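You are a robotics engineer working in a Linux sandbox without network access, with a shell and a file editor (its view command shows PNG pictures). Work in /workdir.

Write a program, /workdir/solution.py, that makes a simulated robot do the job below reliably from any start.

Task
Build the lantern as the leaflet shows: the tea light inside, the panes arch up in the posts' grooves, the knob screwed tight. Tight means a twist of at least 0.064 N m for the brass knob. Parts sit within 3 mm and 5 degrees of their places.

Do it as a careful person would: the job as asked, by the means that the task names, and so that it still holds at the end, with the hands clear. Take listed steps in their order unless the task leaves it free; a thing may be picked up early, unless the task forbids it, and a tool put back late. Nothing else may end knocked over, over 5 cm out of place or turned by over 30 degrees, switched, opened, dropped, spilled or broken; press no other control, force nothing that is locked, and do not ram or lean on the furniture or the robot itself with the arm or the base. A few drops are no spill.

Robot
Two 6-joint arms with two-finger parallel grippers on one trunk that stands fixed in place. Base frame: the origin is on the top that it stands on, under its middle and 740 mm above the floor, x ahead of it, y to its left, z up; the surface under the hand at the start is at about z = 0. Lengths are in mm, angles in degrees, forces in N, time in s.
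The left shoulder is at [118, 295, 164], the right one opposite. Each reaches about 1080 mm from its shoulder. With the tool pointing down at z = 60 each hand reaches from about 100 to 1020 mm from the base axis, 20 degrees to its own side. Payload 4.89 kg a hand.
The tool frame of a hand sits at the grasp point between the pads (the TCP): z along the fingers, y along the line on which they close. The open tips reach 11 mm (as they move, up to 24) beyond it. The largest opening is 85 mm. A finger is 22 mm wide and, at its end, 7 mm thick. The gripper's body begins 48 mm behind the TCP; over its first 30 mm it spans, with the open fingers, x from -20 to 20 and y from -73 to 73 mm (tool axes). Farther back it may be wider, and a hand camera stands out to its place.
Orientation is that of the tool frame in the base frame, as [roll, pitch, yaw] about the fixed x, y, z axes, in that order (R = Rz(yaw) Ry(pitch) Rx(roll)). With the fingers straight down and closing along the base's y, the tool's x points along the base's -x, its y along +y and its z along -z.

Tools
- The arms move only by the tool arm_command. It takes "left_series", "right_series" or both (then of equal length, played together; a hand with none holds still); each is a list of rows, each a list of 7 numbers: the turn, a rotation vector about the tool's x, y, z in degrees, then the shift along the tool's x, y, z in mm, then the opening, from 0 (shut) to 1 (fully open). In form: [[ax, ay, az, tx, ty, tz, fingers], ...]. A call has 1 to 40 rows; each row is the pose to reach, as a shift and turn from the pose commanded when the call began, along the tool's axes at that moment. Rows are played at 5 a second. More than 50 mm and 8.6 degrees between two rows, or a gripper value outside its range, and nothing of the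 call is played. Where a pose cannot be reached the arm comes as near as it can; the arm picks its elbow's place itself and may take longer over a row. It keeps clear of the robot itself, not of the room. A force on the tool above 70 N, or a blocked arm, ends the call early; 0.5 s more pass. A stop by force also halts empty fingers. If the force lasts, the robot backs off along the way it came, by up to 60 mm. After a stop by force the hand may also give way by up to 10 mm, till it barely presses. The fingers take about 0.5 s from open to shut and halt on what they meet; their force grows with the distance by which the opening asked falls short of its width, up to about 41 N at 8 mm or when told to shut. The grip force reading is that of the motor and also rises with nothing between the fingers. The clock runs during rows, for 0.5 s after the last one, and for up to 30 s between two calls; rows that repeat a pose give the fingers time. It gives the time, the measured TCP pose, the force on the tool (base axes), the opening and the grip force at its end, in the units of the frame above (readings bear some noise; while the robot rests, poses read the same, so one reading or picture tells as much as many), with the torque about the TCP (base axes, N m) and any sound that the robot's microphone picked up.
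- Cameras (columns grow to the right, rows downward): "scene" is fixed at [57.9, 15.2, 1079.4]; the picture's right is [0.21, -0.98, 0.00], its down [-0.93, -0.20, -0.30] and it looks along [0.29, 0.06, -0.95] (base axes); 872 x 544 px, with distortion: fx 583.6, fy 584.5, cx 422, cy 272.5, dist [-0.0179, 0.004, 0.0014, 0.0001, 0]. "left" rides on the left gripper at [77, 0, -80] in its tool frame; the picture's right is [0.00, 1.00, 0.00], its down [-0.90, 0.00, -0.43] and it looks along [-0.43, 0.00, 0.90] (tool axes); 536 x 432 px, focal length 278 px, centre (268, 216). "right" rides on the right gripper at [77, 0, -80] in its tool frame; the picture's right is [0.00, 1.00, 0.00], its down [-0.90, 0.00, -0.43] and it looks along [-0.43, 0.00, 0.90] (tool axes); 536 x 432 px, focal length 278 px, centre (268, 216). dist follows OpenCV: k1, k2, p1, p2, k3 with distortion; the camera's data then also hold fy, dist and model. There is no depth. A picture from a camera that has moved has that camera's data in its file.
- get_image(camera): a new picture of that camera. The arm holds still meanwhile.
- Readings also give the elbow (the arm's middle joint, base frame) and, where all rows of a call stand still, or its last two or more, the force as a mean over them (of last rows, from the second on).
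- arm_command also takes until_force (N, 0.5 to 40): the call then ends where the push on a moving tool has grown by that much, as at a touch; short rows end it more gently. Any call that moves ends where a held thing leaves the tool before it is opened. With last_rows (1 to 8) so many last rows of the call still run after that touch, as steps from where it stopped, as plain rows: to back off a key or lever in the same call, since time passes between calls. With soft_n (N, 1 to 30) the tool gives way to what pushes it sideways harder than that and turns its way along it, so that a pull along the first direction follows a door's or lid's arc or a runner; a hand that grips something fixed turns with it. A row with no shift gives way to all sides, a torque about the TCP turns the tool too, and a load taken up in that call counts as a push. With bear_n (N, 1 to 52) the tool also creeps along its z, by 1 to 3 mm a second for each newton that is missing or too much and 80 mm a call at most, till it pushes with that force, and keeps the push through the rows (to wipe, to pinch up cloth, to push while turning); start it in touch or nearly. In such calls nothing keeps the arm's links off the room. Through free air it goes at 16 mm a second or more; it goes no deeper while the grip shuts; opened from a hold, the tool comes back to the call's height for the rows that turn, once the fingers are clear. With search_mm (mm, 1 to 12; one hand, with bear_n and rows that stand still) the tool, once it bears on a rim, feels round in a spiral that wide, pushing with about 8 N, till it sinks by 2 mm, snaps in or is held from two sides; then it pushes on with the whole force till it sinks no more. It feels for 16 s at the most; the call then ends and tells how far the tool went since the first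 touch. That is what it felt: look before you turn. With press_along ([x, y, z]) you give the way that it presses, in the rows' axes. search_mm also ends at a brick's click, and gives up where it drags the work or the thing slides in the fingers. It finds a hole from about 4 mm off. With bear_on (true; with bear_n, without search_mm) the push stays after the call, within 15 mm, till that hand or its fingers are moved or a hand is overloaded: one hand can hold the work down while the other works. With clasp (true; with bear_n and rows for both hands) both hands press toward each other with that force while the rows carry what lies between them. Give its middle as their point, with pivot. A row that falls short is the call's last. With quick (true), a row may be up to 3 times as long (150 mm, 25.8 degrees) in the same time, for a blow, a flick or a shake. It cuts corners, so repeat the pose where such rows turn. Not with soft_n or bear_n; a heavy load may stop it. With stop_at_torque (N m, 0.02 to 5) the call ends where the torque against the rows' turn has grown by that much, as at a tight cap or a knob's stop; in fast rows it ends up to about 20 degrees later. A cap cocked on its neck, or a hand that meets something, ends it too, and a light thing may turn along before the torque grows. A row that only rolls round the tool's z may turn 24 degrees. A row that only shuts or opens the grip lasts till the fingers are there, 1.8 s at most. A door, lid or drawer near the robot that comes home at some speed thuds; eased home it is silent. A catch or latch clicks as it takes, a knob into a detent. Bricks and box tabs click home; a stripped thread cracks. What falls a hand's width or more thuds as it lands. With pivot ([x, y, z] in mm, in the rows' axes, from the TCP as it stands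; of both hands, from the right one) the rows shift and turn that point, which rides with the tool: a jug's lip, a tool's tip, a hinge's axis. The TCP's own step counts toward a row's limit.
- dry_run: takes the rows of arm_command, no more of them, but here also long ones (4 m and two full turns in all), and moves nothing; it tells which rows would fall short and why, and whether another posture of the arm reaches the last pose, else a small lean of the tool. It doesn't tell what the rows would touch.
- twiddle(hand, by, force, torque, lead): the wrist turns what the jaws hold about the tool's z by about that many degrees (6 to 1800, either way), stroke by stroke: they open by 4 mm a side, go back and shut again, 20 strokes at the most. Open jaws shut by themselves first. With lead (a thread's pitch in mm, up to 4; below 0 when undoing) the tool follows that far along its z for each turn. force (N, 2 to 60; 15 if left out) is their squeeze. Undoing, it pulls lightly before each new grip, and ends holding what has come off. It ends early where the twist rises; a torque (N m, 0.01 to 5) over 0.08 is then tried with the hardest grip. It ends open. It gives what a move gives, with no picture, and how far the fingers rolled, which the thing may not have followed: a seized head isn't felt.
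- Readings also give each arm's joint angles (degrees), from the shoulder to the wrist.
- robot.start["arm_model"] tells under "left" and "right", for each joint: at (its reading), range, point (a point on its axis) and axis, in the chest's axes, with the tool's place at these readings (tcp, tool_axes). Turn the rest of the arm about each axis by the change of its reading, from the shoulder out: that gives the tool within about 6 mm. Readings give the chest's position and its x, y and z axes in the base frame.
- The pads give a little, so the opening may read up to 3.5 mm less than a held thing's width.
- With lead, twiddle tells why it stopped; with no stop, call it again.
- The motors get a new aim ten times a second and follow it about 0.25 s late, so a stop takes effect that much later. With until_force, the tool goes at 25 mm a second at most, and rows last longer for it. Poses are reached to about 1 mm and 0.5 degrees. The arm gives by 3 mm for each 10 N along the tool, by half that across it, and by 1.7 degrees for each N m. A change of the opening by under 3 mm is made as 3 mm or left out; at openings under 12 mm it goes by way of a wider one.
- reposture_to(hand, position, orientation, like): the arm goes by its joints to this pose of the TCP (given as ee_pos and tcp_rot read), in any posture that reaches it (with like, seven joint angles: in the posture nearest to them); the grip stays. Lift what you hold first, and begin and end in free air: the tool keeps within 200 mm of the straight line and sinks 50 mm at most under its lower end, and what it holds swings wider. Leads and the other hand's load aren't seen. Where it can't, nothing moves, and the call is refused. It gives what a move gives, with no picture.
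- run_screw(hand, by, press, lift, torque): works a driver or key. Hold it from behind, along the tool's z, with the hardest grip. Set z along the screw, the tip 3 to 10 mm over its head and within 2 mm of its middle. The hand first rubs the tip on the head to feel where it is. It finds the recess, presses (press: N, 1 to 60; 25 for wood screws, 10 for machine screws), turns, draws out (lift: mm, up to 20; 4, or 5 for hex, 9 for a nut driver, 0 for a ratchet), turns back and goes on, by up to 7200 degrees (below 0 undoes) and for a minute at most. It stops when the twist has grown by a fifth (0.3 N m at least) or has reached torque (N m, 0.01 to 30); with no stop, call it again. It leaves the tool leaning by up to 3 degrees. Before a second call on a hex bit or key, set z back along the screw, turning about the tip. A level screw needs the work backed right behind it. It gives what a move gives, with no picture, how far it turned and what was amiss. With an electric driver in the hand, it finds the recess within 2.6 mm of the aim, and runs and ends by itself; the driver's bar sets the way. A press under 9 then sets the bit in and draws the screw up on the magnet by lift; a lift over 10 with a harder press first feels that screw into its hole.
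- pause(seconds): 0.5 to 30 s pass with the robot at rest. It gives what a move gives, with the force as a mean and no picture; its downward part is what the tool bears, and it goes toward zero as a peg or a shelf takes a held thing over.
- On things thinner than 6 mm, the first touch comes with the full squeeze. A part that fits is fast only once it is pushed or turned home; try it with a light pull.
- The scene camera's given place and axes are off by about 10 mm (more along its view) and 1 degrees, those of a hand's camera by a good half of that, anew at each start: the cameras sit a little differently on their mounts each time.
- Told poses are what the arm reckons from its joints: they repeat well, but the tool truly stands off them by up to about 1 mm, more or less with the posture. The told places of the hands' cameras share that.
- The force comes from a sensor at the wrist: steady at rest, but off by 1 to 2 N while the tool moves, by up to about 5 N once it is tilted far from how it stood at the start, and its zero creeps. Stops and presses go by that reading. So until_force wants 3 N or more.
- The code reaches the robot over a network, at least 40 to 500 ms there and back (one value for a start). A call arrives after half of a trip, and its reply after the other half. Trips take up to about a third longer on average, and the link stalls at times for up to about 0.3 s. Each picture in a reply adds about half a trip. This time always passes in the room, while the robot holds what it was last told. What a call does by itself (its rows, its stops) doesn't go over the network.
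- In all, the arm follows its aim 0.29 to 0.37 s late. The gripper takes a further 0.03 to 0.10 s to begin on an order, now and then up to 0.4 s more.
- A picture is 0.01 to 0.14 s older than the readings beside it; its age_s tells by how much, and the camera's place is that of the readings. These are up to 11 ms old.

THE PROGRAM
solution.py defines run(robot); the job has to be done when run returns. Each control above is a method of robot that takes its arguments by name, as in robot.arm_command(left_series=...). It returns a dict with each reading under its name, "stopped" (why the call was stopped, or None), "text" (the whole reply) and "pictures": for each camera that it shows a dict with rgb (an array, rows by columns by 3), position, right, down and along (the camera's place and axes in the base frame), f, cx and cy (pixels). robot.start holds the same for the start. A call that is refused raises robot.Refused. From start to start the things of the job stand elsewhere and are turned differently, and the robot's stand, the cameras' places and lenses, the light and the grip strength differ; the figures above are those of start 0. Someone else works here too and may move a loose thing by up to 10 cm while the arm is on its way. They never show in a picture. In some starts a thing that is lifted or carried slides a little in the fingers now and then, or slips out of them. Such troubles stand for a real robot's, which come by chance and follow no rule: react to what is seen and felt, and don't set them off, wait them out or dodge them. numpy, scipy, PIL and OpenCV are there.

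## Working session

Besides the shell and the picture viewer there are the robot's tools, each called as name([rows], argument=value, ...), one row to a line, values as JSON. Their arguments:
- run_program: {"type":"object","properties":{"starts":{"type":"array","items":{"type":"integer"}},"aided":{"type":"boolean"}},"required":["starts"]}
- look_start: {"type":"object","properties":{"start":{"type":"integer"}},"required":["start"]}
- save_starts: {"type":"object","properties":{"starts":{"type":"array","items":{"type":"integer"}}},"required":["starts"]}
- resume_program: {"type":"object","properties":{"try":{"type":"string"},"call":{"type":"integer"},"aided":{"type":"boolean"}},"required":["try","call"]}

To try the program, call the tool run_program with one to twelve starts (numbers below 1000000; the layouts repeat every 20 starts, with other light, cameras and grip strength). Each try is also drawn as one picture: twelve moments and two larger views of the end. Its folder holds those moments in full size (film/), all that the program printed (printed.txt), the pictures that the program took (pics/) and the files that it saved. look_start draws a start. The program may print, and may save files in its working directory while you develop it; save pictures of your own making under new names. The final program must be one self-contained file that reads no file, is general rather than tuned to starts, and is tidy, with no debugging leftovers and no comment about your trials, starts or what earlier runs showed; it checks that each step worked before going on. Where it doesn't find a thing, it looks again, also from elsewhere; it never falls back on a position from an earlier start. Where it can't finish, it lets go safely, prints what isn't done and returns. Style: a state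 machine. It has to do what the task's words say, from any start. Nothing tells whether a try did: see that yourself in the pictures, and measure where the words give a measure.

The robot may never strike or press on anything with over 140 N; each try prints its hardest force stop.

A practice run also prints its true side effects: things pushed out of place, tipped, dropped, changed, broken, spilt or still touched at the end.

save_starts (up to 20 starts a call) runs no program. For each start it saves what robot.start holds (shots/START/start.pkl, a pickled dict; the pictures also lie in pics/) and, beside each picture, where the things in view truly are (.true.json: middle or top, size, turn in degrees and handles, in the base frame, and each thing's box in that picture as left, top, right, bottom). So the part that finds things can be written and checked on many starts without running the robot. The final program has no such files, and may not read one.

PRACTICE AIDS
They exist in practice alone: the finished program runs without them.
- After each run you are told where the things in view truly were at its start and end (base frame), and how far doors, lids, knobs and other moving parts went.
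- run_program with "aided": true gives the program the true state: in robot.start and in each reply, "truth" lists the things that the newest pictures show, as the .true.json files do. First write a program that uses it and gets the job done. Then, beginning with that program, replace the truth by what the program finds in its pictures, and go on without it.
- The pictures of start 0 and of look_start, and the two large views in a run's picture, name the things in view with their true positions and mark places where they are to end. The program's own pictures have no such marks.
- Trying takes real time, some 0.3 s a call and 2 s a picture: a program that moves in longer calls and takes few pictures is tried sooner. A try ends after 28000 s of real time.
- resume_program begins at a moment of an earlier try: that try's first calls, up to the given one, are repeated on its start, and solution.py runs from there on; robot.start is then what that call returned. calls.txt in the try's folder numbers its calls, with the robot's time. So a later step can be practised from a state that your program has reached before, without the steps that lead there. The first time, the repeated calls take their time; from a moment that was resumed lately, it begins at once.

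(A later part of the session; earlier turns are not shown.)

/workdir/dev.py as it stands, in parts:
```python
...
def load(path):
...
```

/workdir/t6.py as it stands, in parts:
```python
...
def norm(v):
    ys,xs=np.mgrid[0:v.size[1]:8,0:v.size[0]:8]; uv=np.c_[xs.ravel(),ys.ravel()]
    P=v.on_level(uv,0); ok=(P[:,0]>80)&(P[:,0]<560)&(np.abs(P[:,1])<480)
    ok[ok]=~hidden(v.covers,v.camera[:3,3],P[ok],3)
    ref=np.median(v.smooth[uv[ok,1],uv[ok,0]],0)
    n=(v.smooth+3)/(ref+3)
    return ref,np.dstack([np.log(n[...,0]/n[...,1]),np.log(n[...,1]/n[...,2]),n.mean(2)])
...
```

run_program(starts=[30,31,32,33,34,35,37,38,40,41,42,43])

```text
start 30: the program ran to its end; ended at 1097 s after 522 calls; force stops 0; side effects: none; picture: runs/025_start30/film.png
truly, at the start (base frame, mm): brass candle holder middle [234.0, 30.0, 19.0], turned -74.0 degrees; battery tea light middle [160.0, -84.0, 27.0], turned -3.0 degrees; grooved post middle [325.0, 255.0, 69.0], turned -90.0 degrees; grooved post middle [395.0, 255.0, 69.0], turned 0.0 degrees; grooved post middle [325.0, 185.0, 69.0], turned 0.0 degrees; grooved post middle [395.0, 185.0, 69.0], turned 180.0 degrees; stamped acetate pane middle [398.0, -160.0, 61.0], turned -90.0 degrees; stamped acetate pane middle [328.0, -160.0, 61.0], turned -90.0 degrees; stamped acetate pane middle [398.0, -270.0, 61.0], turned -90.0 degrees; stamped acetate pane middle [328.0, -270.0, 61.0], turned -90.0 degrees; square lantern frame middle [245.0, -140.0, 16.0], turned -90.0 degrees; lantern roof middle [242.0, -272.0, 38.0], turned -90.0 degrees; brass knob middle [451.0, 238.0, 22.0], turned 1.0 degrees; lantern leaflet middle [589.0, 9.0, 133.0], turned -92.0 degrees; lantern foot middle [335.0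, 5.0, 19.0], turned -90.0 degrees; lantern board middle [325.0, 5.0, 14.0], turned -90.0 degrees
truly, at the end (base frame, mm): brass candle holder middle [336.0, 5.0, 32.0], turned 45.0 degrees; battery tea light middle [335.0, 5.0, 52.0], turned -151.0 degrees; grooved post middle [375.0, -35.0, 74.0], turned -90.0 degrees; grooved post middle [295.0, 45.0, 74.0], turned 90.0 degrees; grooved post middle [295.0, -35.0, 74.0], turned 179.0 degrees; stamped acetate pane middle [295.0, 6.0, 81.0], turned 89.0 degrees; stamped acetate pane middle [334.0, -35.0, 81.0], turned 179.0 degrees; square lantern frame middle [335.0, 5.0, 132.0], turned -91.0 degrees; lantern roof middle [335.0, 5.0, 161.0], turned -2.0 degrees; brass knob middle [335.0, 5.0, 193.0], turned 166.0 degrees
trouble: stopped in row 7 (right hand): the held thing left the tool; the commanded pose is now the measured one
the lantern is built

start 31: the program ran to its end; ended at 1017 s after 490 calls; force stops 0; side effects: none; picture: runs/025_start31/film.png
truly, at the start (base frame, mm): brass candle holder middle [251.0, 69.0, 19.0], turned 120.0 degrees; battery tea light middle [322.0, 190.0, 36.0], turned -129.0 degrees; grooved post middle [375.0, 205.0, 69.0], turned -90.0 degrees; grooved post middle [445.0, 205.0, 69.0], turned 0.0 degrees; grooved post middle [375.0, 135.0, 69.0], turned 0.0 degrees; grooved post middle [445.0, 135.0, 69.0], turned -180.0 degrees; stamped acetate pane middle [448.0, -210.0, 61.0], turned -90.0 degrees; stamped acetate pane middle [378.0, -210.0, 61.0], turned -90.0 degrees; stamped acetate pane middle [448.0, -320.0, 61.0], turned -90.0 degrees; stamped acetate pane middle [378.0, -320.0, 61.0], turned -90.0 degrees; square lantern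 frame middle [220.0, -137.0, 14.0], turned 70.0 degrees; lantern roof middle [292.0, -322.0, 38.0], turned -90.0 degrees; brass knob middle [239.0, -30.0, 22.0], turned -174.0 degrees; lantern leaflet middle [633.0, -43.0, 133.0], turned -90.0 degrees; lantern foot middle [385.0, -45.0, 19.0], turned -90.0 degrees; lantern board middle [375.0, -45.0, 14.0], turned -90.0 degrees
truly, at the end (base frame, mm): brass candle holder middle [385.0, -45.0, 32.0], turned 180.0 degrees; battery tea light middle [386.0, -45.0, 52.0], turned -158.0 degrees; grooved post middle [425.0, -85.0, 74.0], turned -91.0 degrees; grooved post middle [345.0, -5.0, 74.0], turned 88.0 degrees; grooved post middle [345.0, -85.0, 74.0], turned 180.0 degrees; grooved post middle [425.0, -5.0, 74.0], turned 0.0 degrees; stamped acetate pane middle [345.0, -45.0, 81.0], turned 89.0 degrees; stamped acetate pane middle [385.0, -5.0, 81.0], turned 180.0 degrees; stamped acetate pane middle [425.0, -46.0, 81.0], turned 89.0 degrees; stamped acetate pane middle [385.0, -85.0, 81.0], turned 179.0 degrees; square lantern frame middle [385.0, -45.0, 132.0], turned -91.0 degrees; lantern roof middle [385.0, -45.0, 161.0], turned -2.0 degrees; brass knob middle [385.0, -45.0, 193.0], turned -114.0 degrees
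the lantern is built

start 32: the program ran to its end; ended at 965 s after 508 calls; force stops 0; side effects: none; picture: runs/025_start32/film.png
truly, at the start (base frame, mm): battery tea light middle [168.0, 219.0, 31.0], turned -44.0 degrees; grooved post middle [325.0, 305.0, 69.0], turned -90.0 degrees; grooved post middle [395.0, 305.0, 69.0], turned 0.0 degrees; grooved post middle [325.0, 235.0, 69.0], turned 0.0 degrees; grooved post middle [395.0, 235.0, 69.0], turned -180.0 degrees; stamped acetate pane middle [398.0, -110.0, 61.0], turned -90.0 degrees; stamped acetate pane middle [328.0, -110.0, 61.0], turned -90.0 degrees; stamped acetate pane middle [398.0, -220.0, 61.0], turned -90.0 degrees; stamped acetate pane middle [328.0, -220.0, 61.0], turned -90.0 degrees; square lantern frame middle [174.0, 58.0, 15.0], turned 119.0 degrees; lantern roof middle [166.0, -114.0, 35.0], turned -99.0 degrees; brass knob middle [276.0, 248.0, 22.0], turned -147.0 degrees; lantern leaflet middle [592.0, 130.0, 133.0], turned -92.0 degrees; lantern foot middle [335.0, 55.0, 19.0], turned -90.0 degrees; lantern board middle [325.0, 55.0, 14.0], turned -90.0 degrees
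truly, at the end (base frame, mm): brass candle holder middle [335.0, 55.0, 32.0], turned -152.0 degrees; battery tea light middle [336.0, 55.0, 52.0], turned 109.0 degrees; grooved post middle [375.0, 15.0, 74.0], turned -91.0 degrees; grooved post middle [296.0, 95.0, 74.0], turned 89.0 degrees; grooved post middle [295.0, 15.0, 74.0], turned 179.0 degrees; stamped acetate pane middle [295.0, 56.0, 81.0], turned -91.0 degrees; stamped acetate pane middle [334.0, 15.0, 81.0], turned 179.0 degrees; square lantern frame middle [335.0, 55.0, 132.0], turned -92.0 degrees; lantern roof middle [335.0, 55.0, 161.0], turned 177.0 degrees; brass knob middle [335.0, 55.0, 193.0], turned 176.0 degrees
the lantern is built

start 33: the program ran to its end; ended at 996 s after 519 calls; force stops 0; side effects: none; picture: runs/025_start33/film.png
truly, at the start (base frame, mm): brass candle holder middle [142.0, 110.0, 19.0], turned -86.0 degrees; battery tea light middle [182.0, -12.0, 36.0], turned -127.0 degrees; grooved post middle [275.0, 205.0, 69.0], turned -90.0 degrees; grooved post middle [345.0, 205.0, 69.0], turned 0.0 degrees; grooved post middle [275.0, 135.0, 69.0], turned 0.0 degrees; grooved post middle [345.0, 135.0, 69.0], turned -180.0 degrees; stamped acetate pane middle [348.0, -210.0, 61.0], turned -90.0 degrees; stamped acetate pane middle [278.0, -210.0, 61.0], turned -90.0 degrees; stamped acetate pane middle [348.0, -320.0, 61.0], turned -90.0 degrees; stamped acetate pane middle [278.0, -320.0, 61.0], turned -90.0 degrees; square lantern frame middle [131.0, -170.0, 16.0], turned 23.0 degrees; lantern roof middle [192.0, -322.0, 38.0], turned -90.0 degrees; brass knob middle [204.0, 210.0, 22.0], turned 60.0 degrees; lantern leaflet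 middle [537.0, -52.0, 133.0], turned -88.0 degrees; lantern foot middle [285.0, -45.0, 19.0], turned -90.0 degrees; lantern board middle [275.0, -45.0, 14.0], turned -90.0 degrees
truly, at the end (base frame, mm): brass candle holder middle [285.0, -45.0, 32.0], turned -27.0 degrees; battery tea light middle [285.0, -45.0, 52.0], turned 83.0 degrees; grooved post middle [325.0, -85.0, 74.0], turned -91.0 degrees; grooved post middle [245.0, -5.0, 74.0], turned 89.0 degrees; grooved post middle [245.0, -85.0, 74.0], turned 179.0 degrees; stamped acetate pane middle [245.0, -44.0, 81.0], turned 89.0 degrees; stamped acetate pane middle [285.0, -85.0, 81.0], turned -1.0 degrees; square lantern frame middle [285.0, -45.0, 132.0], turned 89.0 degrees; lantern roof middle [285.0, -45.0, 161.0], turned 88.0 degrees; brass knob middle [285.0, -45.0, 193.0], turned -37.0 degrees
the lantern is built

start 34: the program ran to its end; ended at 949 s after 485 calls; force stops 0; side effects: none; picture: runs/025_start34/film.png
truly, at the start (base frame, mm): brass candle holder middle [229.0, 190.0, 17.0], turned 22.0 degrees; battery tea light middle [283.0, 111.0, 36.0], turned -119.0 degrees; grooved post middle [375.0, 155.0, 69.0], turned -90.0 degrees; grooved post middle [445.0, 155.0, 69.0], turned 0.0 degrees; grooved post middle [375.0, 85.0, 69.0], turned 0.0 degrees; grooved post middle [445.0, 85.0, 69.0], turned 180.0 degrees; stamped acetate pane middle [448.0, -260.0, 61.0], turned -90.0 degrees; stamped acetate pane middle [378.0, -260.0, 61.0], turned -90.0 degrees; stamped acetate pane middle [448.0, -370.0, 61.0], turned -90.0 degrees; stamped acetate pane middle [378.0, -370.0, 61.0], turned -90.0 degrees; square lantern frame middle [214.0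, -95.0, 14.0], turned -133.0 degrees; lantern roof middle [292.0, -372.0, 38.0], turned -90.0 degrees; brass knob middle [220.0, 51.0, 13.0], turned -68.0 degrees; lantern leaflet middle [632.0, -136.0, 133.0], turned -91.0 degrees; lantern foot middle [385.0, -95.0, 19.0], turned -90.0 degrees; lantern board middle [375.0, -95.0, 14.0], turned -90.0 degrees
truly, at the end (base frame, mm): brass candle holder middle [385.0, -96.0, 32.0], turned 152.0 degrees; battery tea light middle [385.0, -96.0, 52.0], turned 120.0 degrees; grooved post middle [425.0, -135.0, 74.0], turned -90.0 degrees; grooved post middle [345.0, -55.0, 74.0], turned 89.0 degrees; grooved post middle [345.0, -135.0, 74.0], turned 180.0 degrees; grooved post middle [425.0, -55.0, 74.0], turned 0.0 degrees; stamped acetate pane middle [345.0, -94.0, 81.0], turned 89.0 degrees; stamped acetate pane middle [385.0, -135.0, 81.0], turned 179.0 degrees; square lantern frame middle [385.0, -95.0, 132.0], turned 89.0 degrees; lantern roof middle [385.0, -95.0, 161.0], turned 88.0 degrees; brass knob middle [385.0, -95.0, 193.0], turned -126.0 degrees
the lantern is built

start 35: the program ran to its end; ended at 949 s after 471 calls; force stops 0; side effects: none; picture: runs/025_start35/film.png
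truly, at the start (base frame, mm): brass candle holder middle [301.0, 246.0, 19.0], turned -180.0 degrees; battery tea light middle [208.0, 179.0, 27.0], turned -178.0 degrees; grooved post middle [375.0, 305.0, 69.0], turned -90.0 degrees; grooved post middle [445.0, 305.0, 69.0], turned 0.0 degrees; grooved post middle [375.0, 235.0, 69.0], turned 0.0 degrees; grooved post middle [445.0, 235.0, 69.0], turned -180.0 degrees; stamped acetate pane middle [448.0, -110.0, 61.0], turned -90.0 degrees; stamped acetate pane middle [378.0, -110.0, 61.0], turned -90.0 degrees; stamped acetate pane middle [448.0, -220.0, 61.0], turned -90.0 degrees; stamped acetate pane middle [378.0, -220.0, 61.0], turned -90.0 degrees; square lantern frame middle [228.0, 29.0, 15.0], turned 60.0 degrees; lantern roof middle [292.0, -222.0, 38.0], turned -90.0 degrees; brass knob middle [337.0, 303.0, 22.0], turned -63.0 degrees; lantern leaflet middle [642.0, 80.0, 133.0], turned -91.0 degrees; lantern foot middle [385.0, 55.0, 19.0], turned -90.0 degrees; lantern board middle [375.0, 55.0, 14.0], turned -90.0 degrees
truly, at the end (base frame, mm): brass candle holder middle [386.0, 55.0, 32.0], turned 90.0 degrees; battery tea light middle [386.0, 54.0, 52.0], turned 91.0 degrees; grooved post middle [425.0, 15.0, 74.0], turned -90.0 degrees; grooved post middle [345.0, 95.0, 74.0], turned 90.0 degrees; grooved post middle [345.0, 15.0, 74.0], turned 179.0 degrees; stamped acetate pane middle [345.0, 56.0, 81.0], turned 89.0 degrees; stamped acetate pane middle [385.0, 15.0, 81.0], turned -1.0 degrees; square lantern frame middle [385.0, 55.0, 132.0], turned 89.0 degrees; lantern roof middle [385.0, 55.0, 161.0], turned -92.0 degrees; brass knob middle [385.0, 55.0, 193.0], turned -110.0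 degrees
the lantern is built

start 37: the program ran to its end; ended at 1108 s after 538 calls; force stops 0; side effects: none; picture: runs/025_start37/film.png
truly, at the start (base frame, mm): brass candle holder middle [247.0, 315.0, 19.0], turned -36.0 degrees; battery tea light middle [499.0, 285.0, 36.0], turned 89.0 degrees; grooved post middle [375.0, 305.0, 69.0], turned -90.0 degrees; grooved post middle [445.0, 305.0, 69.0], turned 0.0 degrees; grooved post middle [375.0, 235.0, 69.0], turned 0.0 degrees; grooved post middle [445.0, 235.0, 69.0], turned -180.0 degrees; stamped acetate pane middle [448.0, -110.0, 61.0], turned -90.0 degrees; stamped acetate pane middle [378.0, -110.0, 61.0], turned -90.0 degrees; stamped acetate pane middle [448.0, -220.0, 61.0], turned -90.0 degrees; stamped acetate pane middle [378.0, -220.0, 61.0], turned -90.0 degrees; square lantern frame middle [207.0, -33.0, 13.0], turned 10.0 degrees; lantern roof middle [292.0, -222.0, 38.0], turned -90.0 degrees; brass knob middle [262.0, 60.0, 22.0], turned -152.0 degrees; lantern leaflet middle [639.0, 64.0, 133.0], turned -88.0 degrees; lantern foot middle [385.0, 55.0, 19.0], turned -90.0 degrees; lantern board middle [375.0, 55.0, 14.0], turned -90.0 degrees
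truly, at the end (base frame, mm): brass candle holder middle [386.0, 55.0, 32.0], turned 133.0 degrees; battery tea light middle [386.0, 55.0, 52.0], turned 30.0 degrees; grooved post middle [425.0, 15.0, 74.0], turned -91.0 degrees; grooved post middle [345.0, 95.0, 74.0], turned 89.0 degrees; grooved post middle [345.0, 15.0, 74.0], turned 180.0 degrees; grooved post middle [425.0, 95.0, 74.0], turned -1.0 degrees; stamped acetate pane middle [345.0, 55.0, 81.0], turned -91.0 degrees; stamped acetate pane middle [385.0, 95.0, 81.0], turned -1.0 degrees; stamped acetate pane middle [425.0, 54.0, 81.0], turned -91.0 degrees; stamped acetate pane middle [384.0, 15.0, 81.0], turned 179.0 degrees; square lantern frame middle [385.0, 55.0, 132.0], turned 179.0 degrees; lantern roof middle [385.0, 55.0, 161.0], turned 178.0 degrees; brass knob middle [385.0, 55.0, 193.0], turned -151.0 degrees
trouble: stopped in row 5 (left hand): the held thing left the tool; the commanded pose is now the measured one
trouble: stopped in row 6 (left hand): the held thing left the tool; the commanded pose is now the measured one
the lantern is built

start 38: the program ran to its end; ended at 1066 s after 523 calls; force stops 0; side effects: none; picture: runs/025_start38/film.png
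truly, at the start (base frame, mm): brass candle holder middle [279.0, 178.0, 19.0], turned 157.0 degrees; battery tea light middle [211.0, 204.0, 27.0], turned -91.0 degrees; grooved post middle [375.0, 205.0, 69.0], turned -90.0 degrees; grooved post middle [445.0, 205.0, 69.0], turned 0.0 degrees; grooved post middle [375.0, 135.0, 69.0], turned 0.0 degrees; grooved post middle [445.0, 135.0, 69.0], turned -180.0 degrees; stamped acetate pane middle [448.0, -210.0, 61.0], turned -90.0 degrees; stamped acetate pane middle [378.0, -210.0, 61.0], turned -90.0 degrees; stamped acetate pane middle [448.0, -320.0, 61.0], turned -90.0 degrees; stamped acetate pane middle [378.0, -320.0, 61.0], turned -90.0 degrees; square lantern frame middle [218.0, -8.0, 14.0], turned 83.0 degrees; lantern roof middle [305.0, -296.0, 38.0], turned -175.0 degrees; brass knob middle [221.0, -176.0, 17.0], turned -72.0 degrees; lantern leaflet middle [647.0, -182.0, 133.0], turned -90.0 degrees; lantern foot middle [385.0, -45.0, 19.0], turned -90.0 degrees; lantern board middle [375.0, -45.0, 14.0], turned -90.0 degrees
truly, at the end (base frame, mm): brass candle holder middle [385.0, -46.0, 32.0], turned 158.0 degrees; battery tea light middle [385.0, -45.0, 52.0], turned -2.0 degrees; grooved post middle [425.0, -85.0, 74.0], turned -91.0 degrees; grooved post middle [345.0, -5.0, 74.0], turned 89.0 degrees; grooved post middle [345.0, -85.0, 74.0], turned 180.0 degrees; grooved post middle [425.0, -6.0, 74.0], turned -1.0 degrees; stamped acetate pane middle [345.0, -44.0, 81.0], turned 89.0 degrees; stamped acetate pane middle [385.0, -5.0, 81.0], turned -1.0 degrees; stamped acetate pane middle [425.0, -45.0, 81.0], turned 89.0 degrees; stamped acetate pane middle [384.0, -85.0,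 81.0], turned 0.0 degrees; square lantern frame middle [385.0, -45.0, 132.0], turned -92.0 degrees; lantern roof middle [385.0, -45.0, 161.0], turned 87.0 degrees; brass knob middle [385.0, -45.0, 193.0], turned -171.0 degrees
the lantern is built

start 40: the program ran to its end; ended at 1067 s after 500 calls; force stops 0; side effects: none; picture: runs/025_start40/film.png
truly, at the start (base frame, mm): brass candle holder middle [219.0, 208.0, 15.0], turned 39.0 degrees; battery tea light middle [300.0, 185.0, 36.0], turned -15.0 degrees; grooved post middle [375.0, 305.0, 69.0], turned -90.0 degrees; grooved post middle [445.0, 305.0, 69.0], turned 0.0 degrees; grooved post middle [375.0, 235.0, 69.0], turned 0.0 degrees; grooved post middle [445.0, 235.0, 69.0], turned 180.0 degrees; stamped acetate pane middle [448.0, -110.0, 61.0], turned -90.0 degrees; stamped acetate pane middle [378.0, -110.0, 61.0], turned -90.0 degrees; stamped acetate pane middle [448.0, -220.0, 61.0], turned -90.0 degrees; stamped acetate pane middle [378.0, -220.0, 61.0], turned -90.0 degrees; square lantern frame middle [295.0, -90.0, 16.0], turned -90.0 degrees; lantern roof middle [239.0, 48.0, 38.0], turned -22.0 degrees; brass knob middle [217.0, 331.0, 13.0], turned 105.0 degrees; lantern leaflet middle [637.0, -14.0, 133.0], turned -92.0 degrees; lantern foot middle [385.0, 55.0, 19.0], turned -90.0 degrees; lantern board middle [375.0, 55.0, 14.0], turned -90.0 degrees
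truly, at the end (base frame, mm): brass candle holder middle [385.0, 55.0, 32.0], turned 8.0 degrees; battery tea light middle [386.0, 55.0, 52.0], turned -136.0 degrees; grooved post middle [424.0, 15.0, 74.0], turned -91.0 degrees; grooved post middle [346.0, 95.0, 74.0], turned 90.0 degrees; grooved post middle [345.0, 16.0, 74.0], turned 179.0 degrees; grooved post middle [425.0, 94.0, 74.0], turned -1.0 degrees; stamped acetate pane middle [346.0, 56.0, 81.0], turned 89.0 degrees; stamped acetate pane middle [386.0, 95.0, 81.0], turned 179.0 degrees; stamped acetate pane middle [425.0, 54.0, 81.0], turned -91.0 degrees; stamped acetate pane middle [384.0, 15.0, 81.0], turned 179.0 degrees; square lantern frame middle [385.0, 55.0, 132.0], turned -2.0 degrees; lantern roof middle [385.0, 55.0, 161.0], turned -3.0 degrees; brass knob middle [385.0, 55.0, 193.0], turned -1.0 degrees
the lantern is built

start 41: the program ran to its end; ended at 1160 s after 545 calls; force stops 0; side effects: none; picture: runs/025_start41/film.png
truly, at the start (base frame, mm): brass candle holder middle [289.0, 258.0, 19.0], turned 63.0 degrees; battery tea light middle [286.0, 22.0, 36.0], turned 119.0 degrees; grooved post middle [375.0, 305.0, 69.0], turned -90.0 degrees; grooved post middle [445.0, 305.0, 69.0], turned 0.0 degrees; grooved post middle [375.0, 235.0, 69.0], turned 0.0 degrees; grooved post middle [445.0, 235.0, 69.0], turned 180.0 degrees; stamped acetate pane middle [448.0, -110.0, 61.0], turned -90.0 degrees; stamped acetate pane middle [378.0, -110.0, 61.0], turned -90.0 degrees; stamped acetate pane middle [448.0, -220.0, 61.0], turned -90.0 degrees; stamped acetate pane middle [378.0, -220.0, 61.0], turned -90.0 degrees; square lantern frame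 middle [295.0, -90.0, 16.0], turned -90.0 degrees; lantern roof middle [291.0, -231.0, 38.0], turned 14.0 degrees; brass knob middle [220.0, 289.0, 13.0], turned 1.0 degrees; lantern leaflet middle [635.0, 59.0, 133.0], turned -91.0 degrees; lantern foot middle [385.0, 55.0, 19.0], turned -90.0 degrees; lantern board middle [375.0, 55.0, 14.0], turned -90.0 degrees
truly, at the end (base frame, mm): brass candle holder middle [385.0, 55.0, 32.0], turned 2.0 degrees; battery tea light middle [386.0, 54.0, 52.0], turned 60.0 degrees; grooved post middle [425.0, 15.0, 74.0], turned -90.0 degrees; grooved post middle [345.0, 95.0, 74.0], turned 89.0 degrees; grooved post middle [345.0, 15.0, 74.0], turned 179.0 degrees; stamped acetate pane middle [345.0, 56.0, 81.0], turned 89.0 degrees; stamped acetate pane middle [384.0, 15.0, 81.0], turned -1.0 degrees; square lantern frame middle [385.0, 55.0, 132.0], turned 179.0 degrees; lantern roof middle [385.0, 55.0, 161.0], turned -2.0 degrees; brass knob middle [385.0, 55.0, 193.0], turned 99.0 degrees
the lantern is built

start 42: the program ran to its end; ended at 915 s after 495 calls; force stops 0; side effects: none; picture: runs/025_start42/film.png
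truly, at the start (base frame, mm): brass candle holder middle [282.0, 286.0, 19.0], turned -133.0 degrees; battery tea light middle [219.0, -27.0, 32.0], turned -49.0 degrees; grooved post middle [375.0, 255.0, 69.0], turned -90.0 degrees; grooved post middle [445.0, 255.0, 69.0], turned 0.0 degrees; grooved post middle [375.0, 185.0, 69.0], turned 0.0 degrees; grooved post middle [445.0, 185.0, 69.0], turned -180.0 degrees; stamped acetate pane middle [448.0, -160.0, 61.0], turned -90.0 degrees; stamped acetate pane middle [378.0, -160.0, 61.0], turned -90.0 degrees; stamped acetate pane middle [448.0, -270.0, 61.0], turned -90.0 degrees; stamped acetate pane middle [378.0, -270.0, 61.0], turned -90.0 degrees; square lantern frame middle [295.0, -140.0, 16.0], turned -90.0 degrees; lantern roof middle [292.0, -272.0, 38.0], turned -90.0 degrees; brass knob middle [236.0, 139.0, 22.0], turned -168.0 degrees; lantern leaflet middle [638.0, -56.0, 133.0], turned -89.0 degrees; lantern foot middle [385.0, 5.0, 19.0], turned -90.0 degrees; lantern board middle [375.0, 5.0, 14.0], turned -90.0 degrees
truly, at the end (base frame, mm): brass candle holder middle [385.0, 5.0, 32.0], turned -106.0 degrees; battery tea light middle [386.0, 5.0, 52.0], turned -26.0 degrees; grooved post middle [425.0, -35.0, 74.0], turned -91.0 degrees; grooved post middle [346.0, 45.0, 74.0], turned 89.0 degrees; grooved post middle [345.0, -34.0, 74.0], turned 179.0 degrees; stamped acetate pane middle [346.0, 6.0, 81.0], turned 89.0 degrees; stamped acetate pane middle [384.0, -35.0, 81.0], turned 179.0 degrees; square lantern frame middle [385.0, 5.0, 132.0], turned 88.0 degrees; lantern roof middle [385.0, 5.0, 161.0], turned 177.0 degrees; brass knob middle [385.0, 5.0, 193.0], turned 180.0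 degrees
the lantern is built

start 43: the program ran to its end; ended at 936 s after 482 calls; force stops 0; side effects: none; picture: runs/025_start43/film.png
truly, at the start (base frame, mm): brass candle holder middle [274.0, -49.0, 19.0], turned -144.0 degrees; battery tea light middle [207.0, 153.0, 27.0], turned -142.0 degrees; grooved post middle [375.0, 155.0, 69.0], turned -90.0 degrees; grooved post middle [445.0, 155.0, 69.0], turned 0.0 degrees; grooved post middle [375.0, 85.0, 69.0], turned 0.0 degrees; grooved post middle [445.0, 85.0, 69.0], turned -180.0 degrees; stamped acetate pane middle [448.0, -260.0, 61.0], turned -90.0 degrees; stamped acetate pane middle [378.0, -260.0, 61.0], turned -90.0 degrees; stamped acetate pane middle [448.0, -370.0, 61.0], turned -90.0 degrees; stamped acetate pane middle [378.0, -370.0, 61.0], turned -90.0 degrees; square lantern frame middle [281.0, -244.0, 16.0], turned -174.0 degrees; lantern roof middle [292.0, -372.0, 38.0], turned -90.0 degrees; brass knob middle [264.0, 46.0, 22.0], turned -77.0 degrees; lantern leaflet middle [644.0, -96.0, 133.0], turned -91.0 degrees; lantern foot middle [385.0, -95.0, 19.0], turned -90.0 degrees; lantern board middle [375.0, -95.0, 14.0], turned -90.0 degrees
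truly, at the end (base frame, mm): brass candle holder middle [386.0, -95.0, 32.0], turned -175.0 degrees; battery tea light middle [386.0, -96.0, 52.0], turned -173.0 degrees; grooved post middle [425.0, -135.0, 74.0], turned -90.0 degrees; grooved post middle [346.0, -55.0, 74.0], turned 89.0 degrees; grooved post middle [345.0, -135.0, 74.0], turned 179.0 degrees; stamped acetate pane middle [345.0, -95.0, 81.0], turned 89.0 degrees; stamped acetate pane middle [385.0, -135.0, 81.0], turned -1.0 degrees; square lantern frame middle [386.0, -95.0, 132.0], turned 179.0 degrees; lantern roof middle [386.0, -95.0, 161.0], turned 88.0 degrees; brass knob middle [386.0, -95.0, 193.0], turned 75.0 degrees
the lantern is built
```

```bash
cd /workdir; ls runs/025_start30 runs/025_start30/film; ls runs/025_start30/pics | wc -l; ls runs/025_start30/pics | tail -8; tail -12 runs/025_start30/calls.txt | cut -c1-260
```

```text
runs/025_start30:
calls.txt
film
film.png
pics
printed.txt
solution.py

runs/025_start30/film:
00_0s.png
01_28s.png
02_65s.png
03_123s.png
04_179s.png
05_251s.png
06_349s.png
07_481s.png
08_635s.png
09_786s.png
10_941s.png
11_1097s.png
288
547_right.json
547_right.png
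549_left.json
549_left.png
550_right.json
550_right.png
577_left.json
577_left.png
511 1044.3 s arm_command
512 1047.6 s arm_command
513 1083.0 s twiddle
514 1084.3 s arm_command
515 1085.7 s arm_command
516 1087.4 s arm_command
517 1089.0 s arm_command
518 1090.7 s arm_command
519 1092.8 s arm_command
520 1093.1 s get_image
521 1093.7 s dry_run
522 1096.8 s arm_command
```

View /workdir/runs/025_start30/film.png

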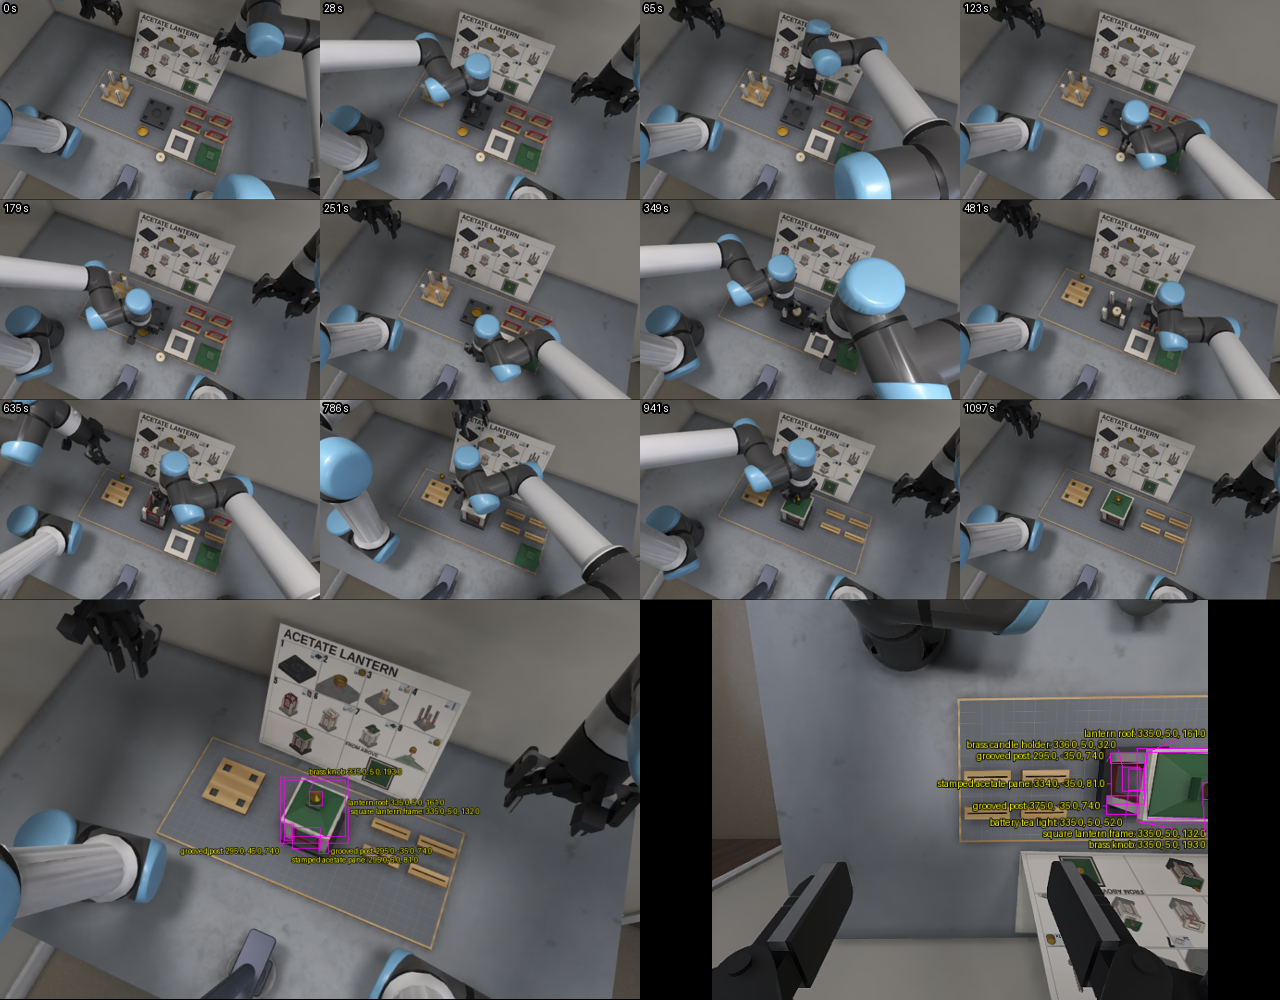

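```bash
cd /workdir; cat runs/025_start30/pics/550_right.json | head -30; cat > t40.py <<'E'
import sys, glob, json, re, os, numpy as np, cv2
run = sys.argv[1]
FOOT = {10:(335,5),11:(385,-45),12:(335,55),13:(285,-45),14:(385,-95),15:(385,55),17:(385,55),18:(385,-45),0:(385,55),1:(385,55),2:(385,5),3:(385,-95)}
FOOT.update(json.loads(sys.argv[2]) if len(sys.argv) > 2 else {})
rows = []
for d in sorted(glob.glob(f'runs/{run}_start*'), key=lambda s: int(s.split('start')[1])):
    n = int(d.split('start')[1]); f = FOOT.get(n % 20) or FOOT[str(n % 20)]
    c = np.array([*f, 85.])
    pics = sorted(glob.glob(d + '/pics/*_left.json') + glob.glob(d + '/pics/*_right.json'), key=lambda s: int(os.path.basename(s).split('_')[0]))
    best = {}
    for k, p in enumerate(pics):
        j = json.load(open(p)); j = j.get('camera', j) if isinstance(j.get('camera'), dict) else j
        R = np.c_[j['right'], j['down'], j['along']]; e = np.array(j['position'])
        l = (c - e) @ R
        if l[2] < 100: continue
        uv = l[:2] / l[2] * j['f'] + (j['cx'], j['cy'])
        s = (c - e) / np.linalg.norm(c - e)
        if s[2] < -0.85 or not (40 < uv[0] < 496 and 40 < uv[1] < 390) or k < 0.45 * len(pics): continue
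        best[int(np.round(np.degrees(np.arctan2(s[1], s[0])) / 45)) % 8] = (k, p, uv, l[2], R)
    tiles = []
    for a, (k, p, uv, z, R) in sorted(best.items(), key=lambda t: -t[1][0])[:5]:
        im = cv2.imread(p.replace('.json', '.png'))
        up = R.T @ (0, 0, 1); ang = np.degrees(np.arctan2(up[0], -up[1]))
        M = cv2.getRotationMatrix2D((float(uv[0]), float(uv[1])), ang, z / 278 * 0.85); M[:, 2] += np.array([80, 80]) - uv
        t = cv2.warpAffine(im, M, (160, 160), flags=cv2.INTER_CUBIC)
        t = (255 * (t / 255.) ** 0.65).astype(np.uint8)
        cv2.putText(t, f'{n}:{a*45}', (2, 12), 0, 0.4, (0, 255, 255)); tiles.append(t)
    tiles += [np.zeros((160, 160, 3), np.uint8)] * (5 - len(tiles))
    rows.append(np.hstack(tiles))
rows += [np.zeros_like(rows[0])] * (len(rows) % 2)
h = len(rows) // 2
cv2.imwrite('v/a.png', np.hstack([np.vstack(rows[:h]), np.vstack(rows[h:])]))
E
python3 t40.py 025
```

```text
{"position": [499.6, -275.8, 435.8], "right": [-0.8688, -0.4951, 0.0004], "down": [-0.282, 0.4954, 0.8216], "along": [-0.407, 0.7137, -0.57], "f": 277.5, "cx": 268.0, "cy": 216.0, "age_s": 0.025}
```

View /workdir/v/a.png

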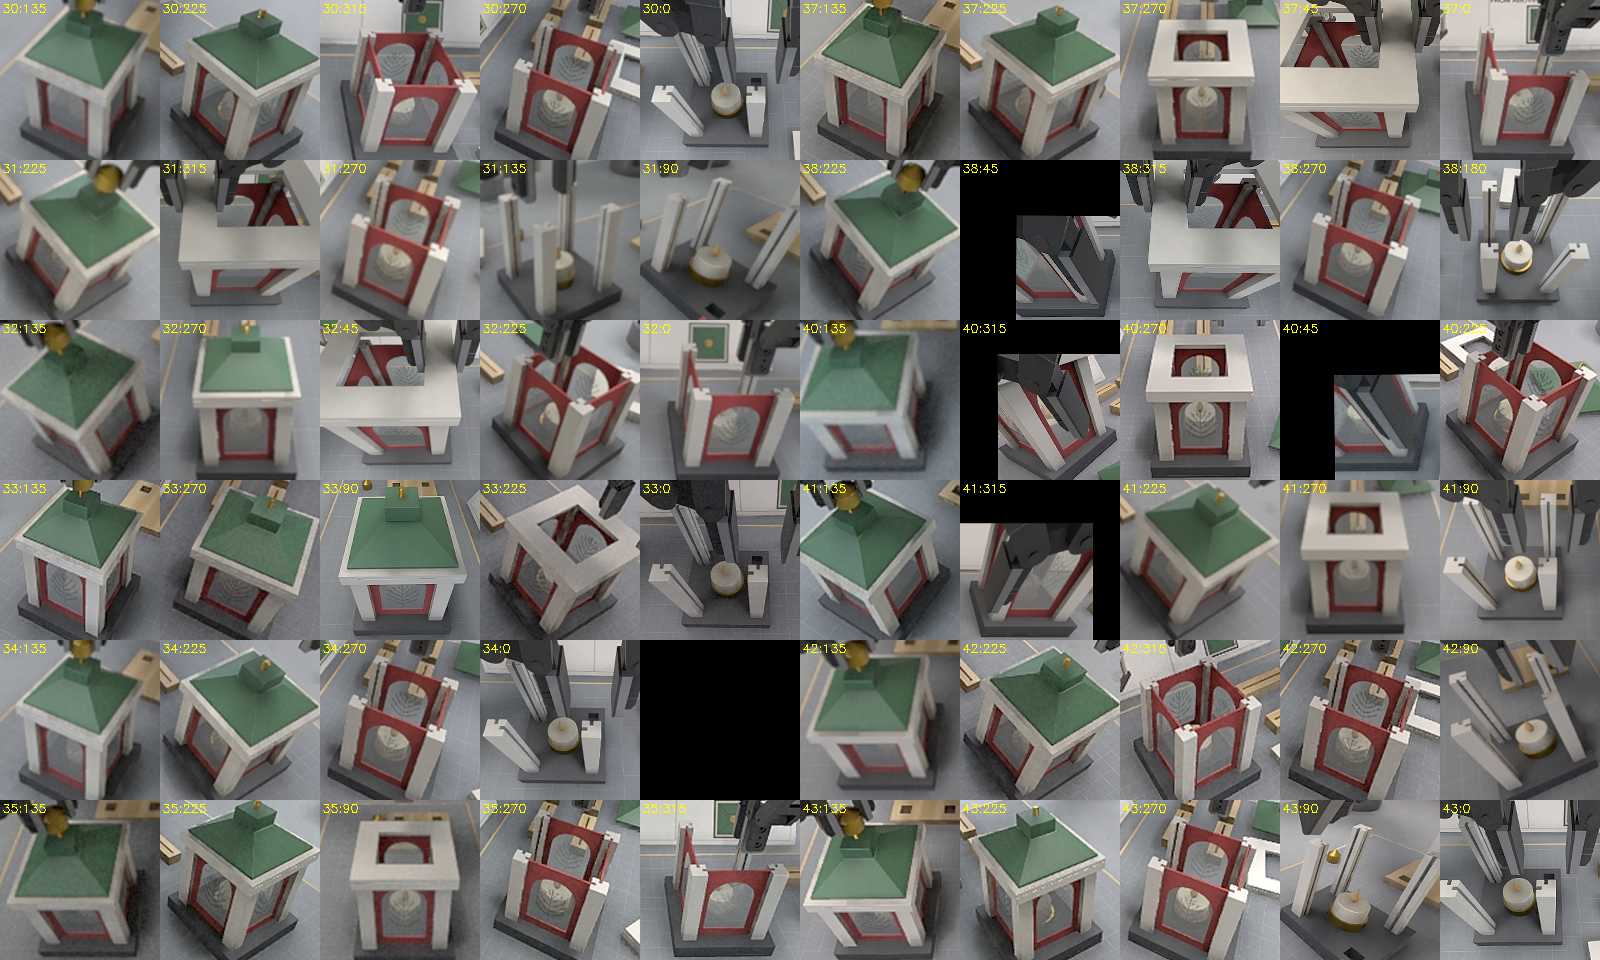

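```bash
cd /workdir; cp solution.py final_candidate_1.txt; for s in 30 37; do echo == $s; grep -v "arm_command$\|get_image$\|dry_run$" runs/025_start$s/calls.txt | cut -c1-200; ls runs/025_start$s/pics/*.png | xargs -n1 basename | sed 's/.png//; s/_left/L/; s/_right/R/; s/_scene/S/' | tr '\n' ' '; echo; done
```

```text
== 30
501 941.3 s twiddle
504 975.2 s twiddle
507 1008.8 s twiddle
510 1043.0 s twiddle
513 1083.0 s twiddle
000L 000R 000S 003L 004R 006S 012L 015L 019L 023L 027L 030L 034L 040R 044R 047R 051R 055R 058R 062R 068L 074R 078R 084L 088L 095R 099R 105L 109L 115R 118R 124R 130L 133L 137L 146L 147R 150L 151R 157L 158R 163R 167R 170R 179R 180L 182R 183L 189R 190L 196L 199L 209L 210R 212L 213R 219L 220R 225L 228L 239L 240R 242L 243R 258L 259R 264L 267L 277L 278R 281L 282R 290L 291R 297L 300L 308L 309R 312L 313R 318L 319R 324R 327R 336R 337L 339R 340L 347R 348L 353R 356R 366R 367L 369R 370L 377R 378L 383R 386R 396R 399R 407R 408L 410R 411L 418R 419L 424R 427R 436R 437L 439R 440L 454R 455L 462R 463L 468R 471R 474R 482R 483L 486R 487L 492R 493L 498R 502R 505R 514R 515L 517R 518L 523R 524L 529L 533L 537L 546L 547R 549L 550R 577L 
== 37
517 955.0 s twiddle
520 988.5 s twiddle
523 1021.8 s twiddle
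526 1055.7 s twiddle
529 1094.7 s twiddle
000L 000R 000S 003L 004R 006S 009L 013L 017L 020L 024L 028L 031L 037R 041R 044R 048R 052R 055R 059R 065L 071R 077R 085L 089L 093L 097L 103R 106R 110R 116L 119L 123L 126L 130L 143L 154L 159L 162L 167L 171L 182L 187L 191L 195L 199L 209L 210R 212L 213R 218L 219R 225L 228L 231L 240L 241R 243L 244R 249L 250R 256L 259L 269L 270R 272L 273R 278L 279R 284L 288L 296L 297R 299L 300R 306L 307R 312L 315L 325L 326R 328L 329R 334L 335R 340L 344L 352L 353R 355L 356R 365L 366R 371R 374R 383R 384L 386R 387L 393R 394L 399R 403R 411R 412L 414R 415L 422R 423L 428R 431R 439R 440L 442R 443L 450R 451L 456R 459R 468R 469L 471R 472L 478R 479L 484R 488R 491R 500R 501L 503R 504L 509R 510L 516R 519R 522R 530R 531L 533R 534L 539R 540L 546L 549L 552L 560L 561R 563L 564R 591L 
```

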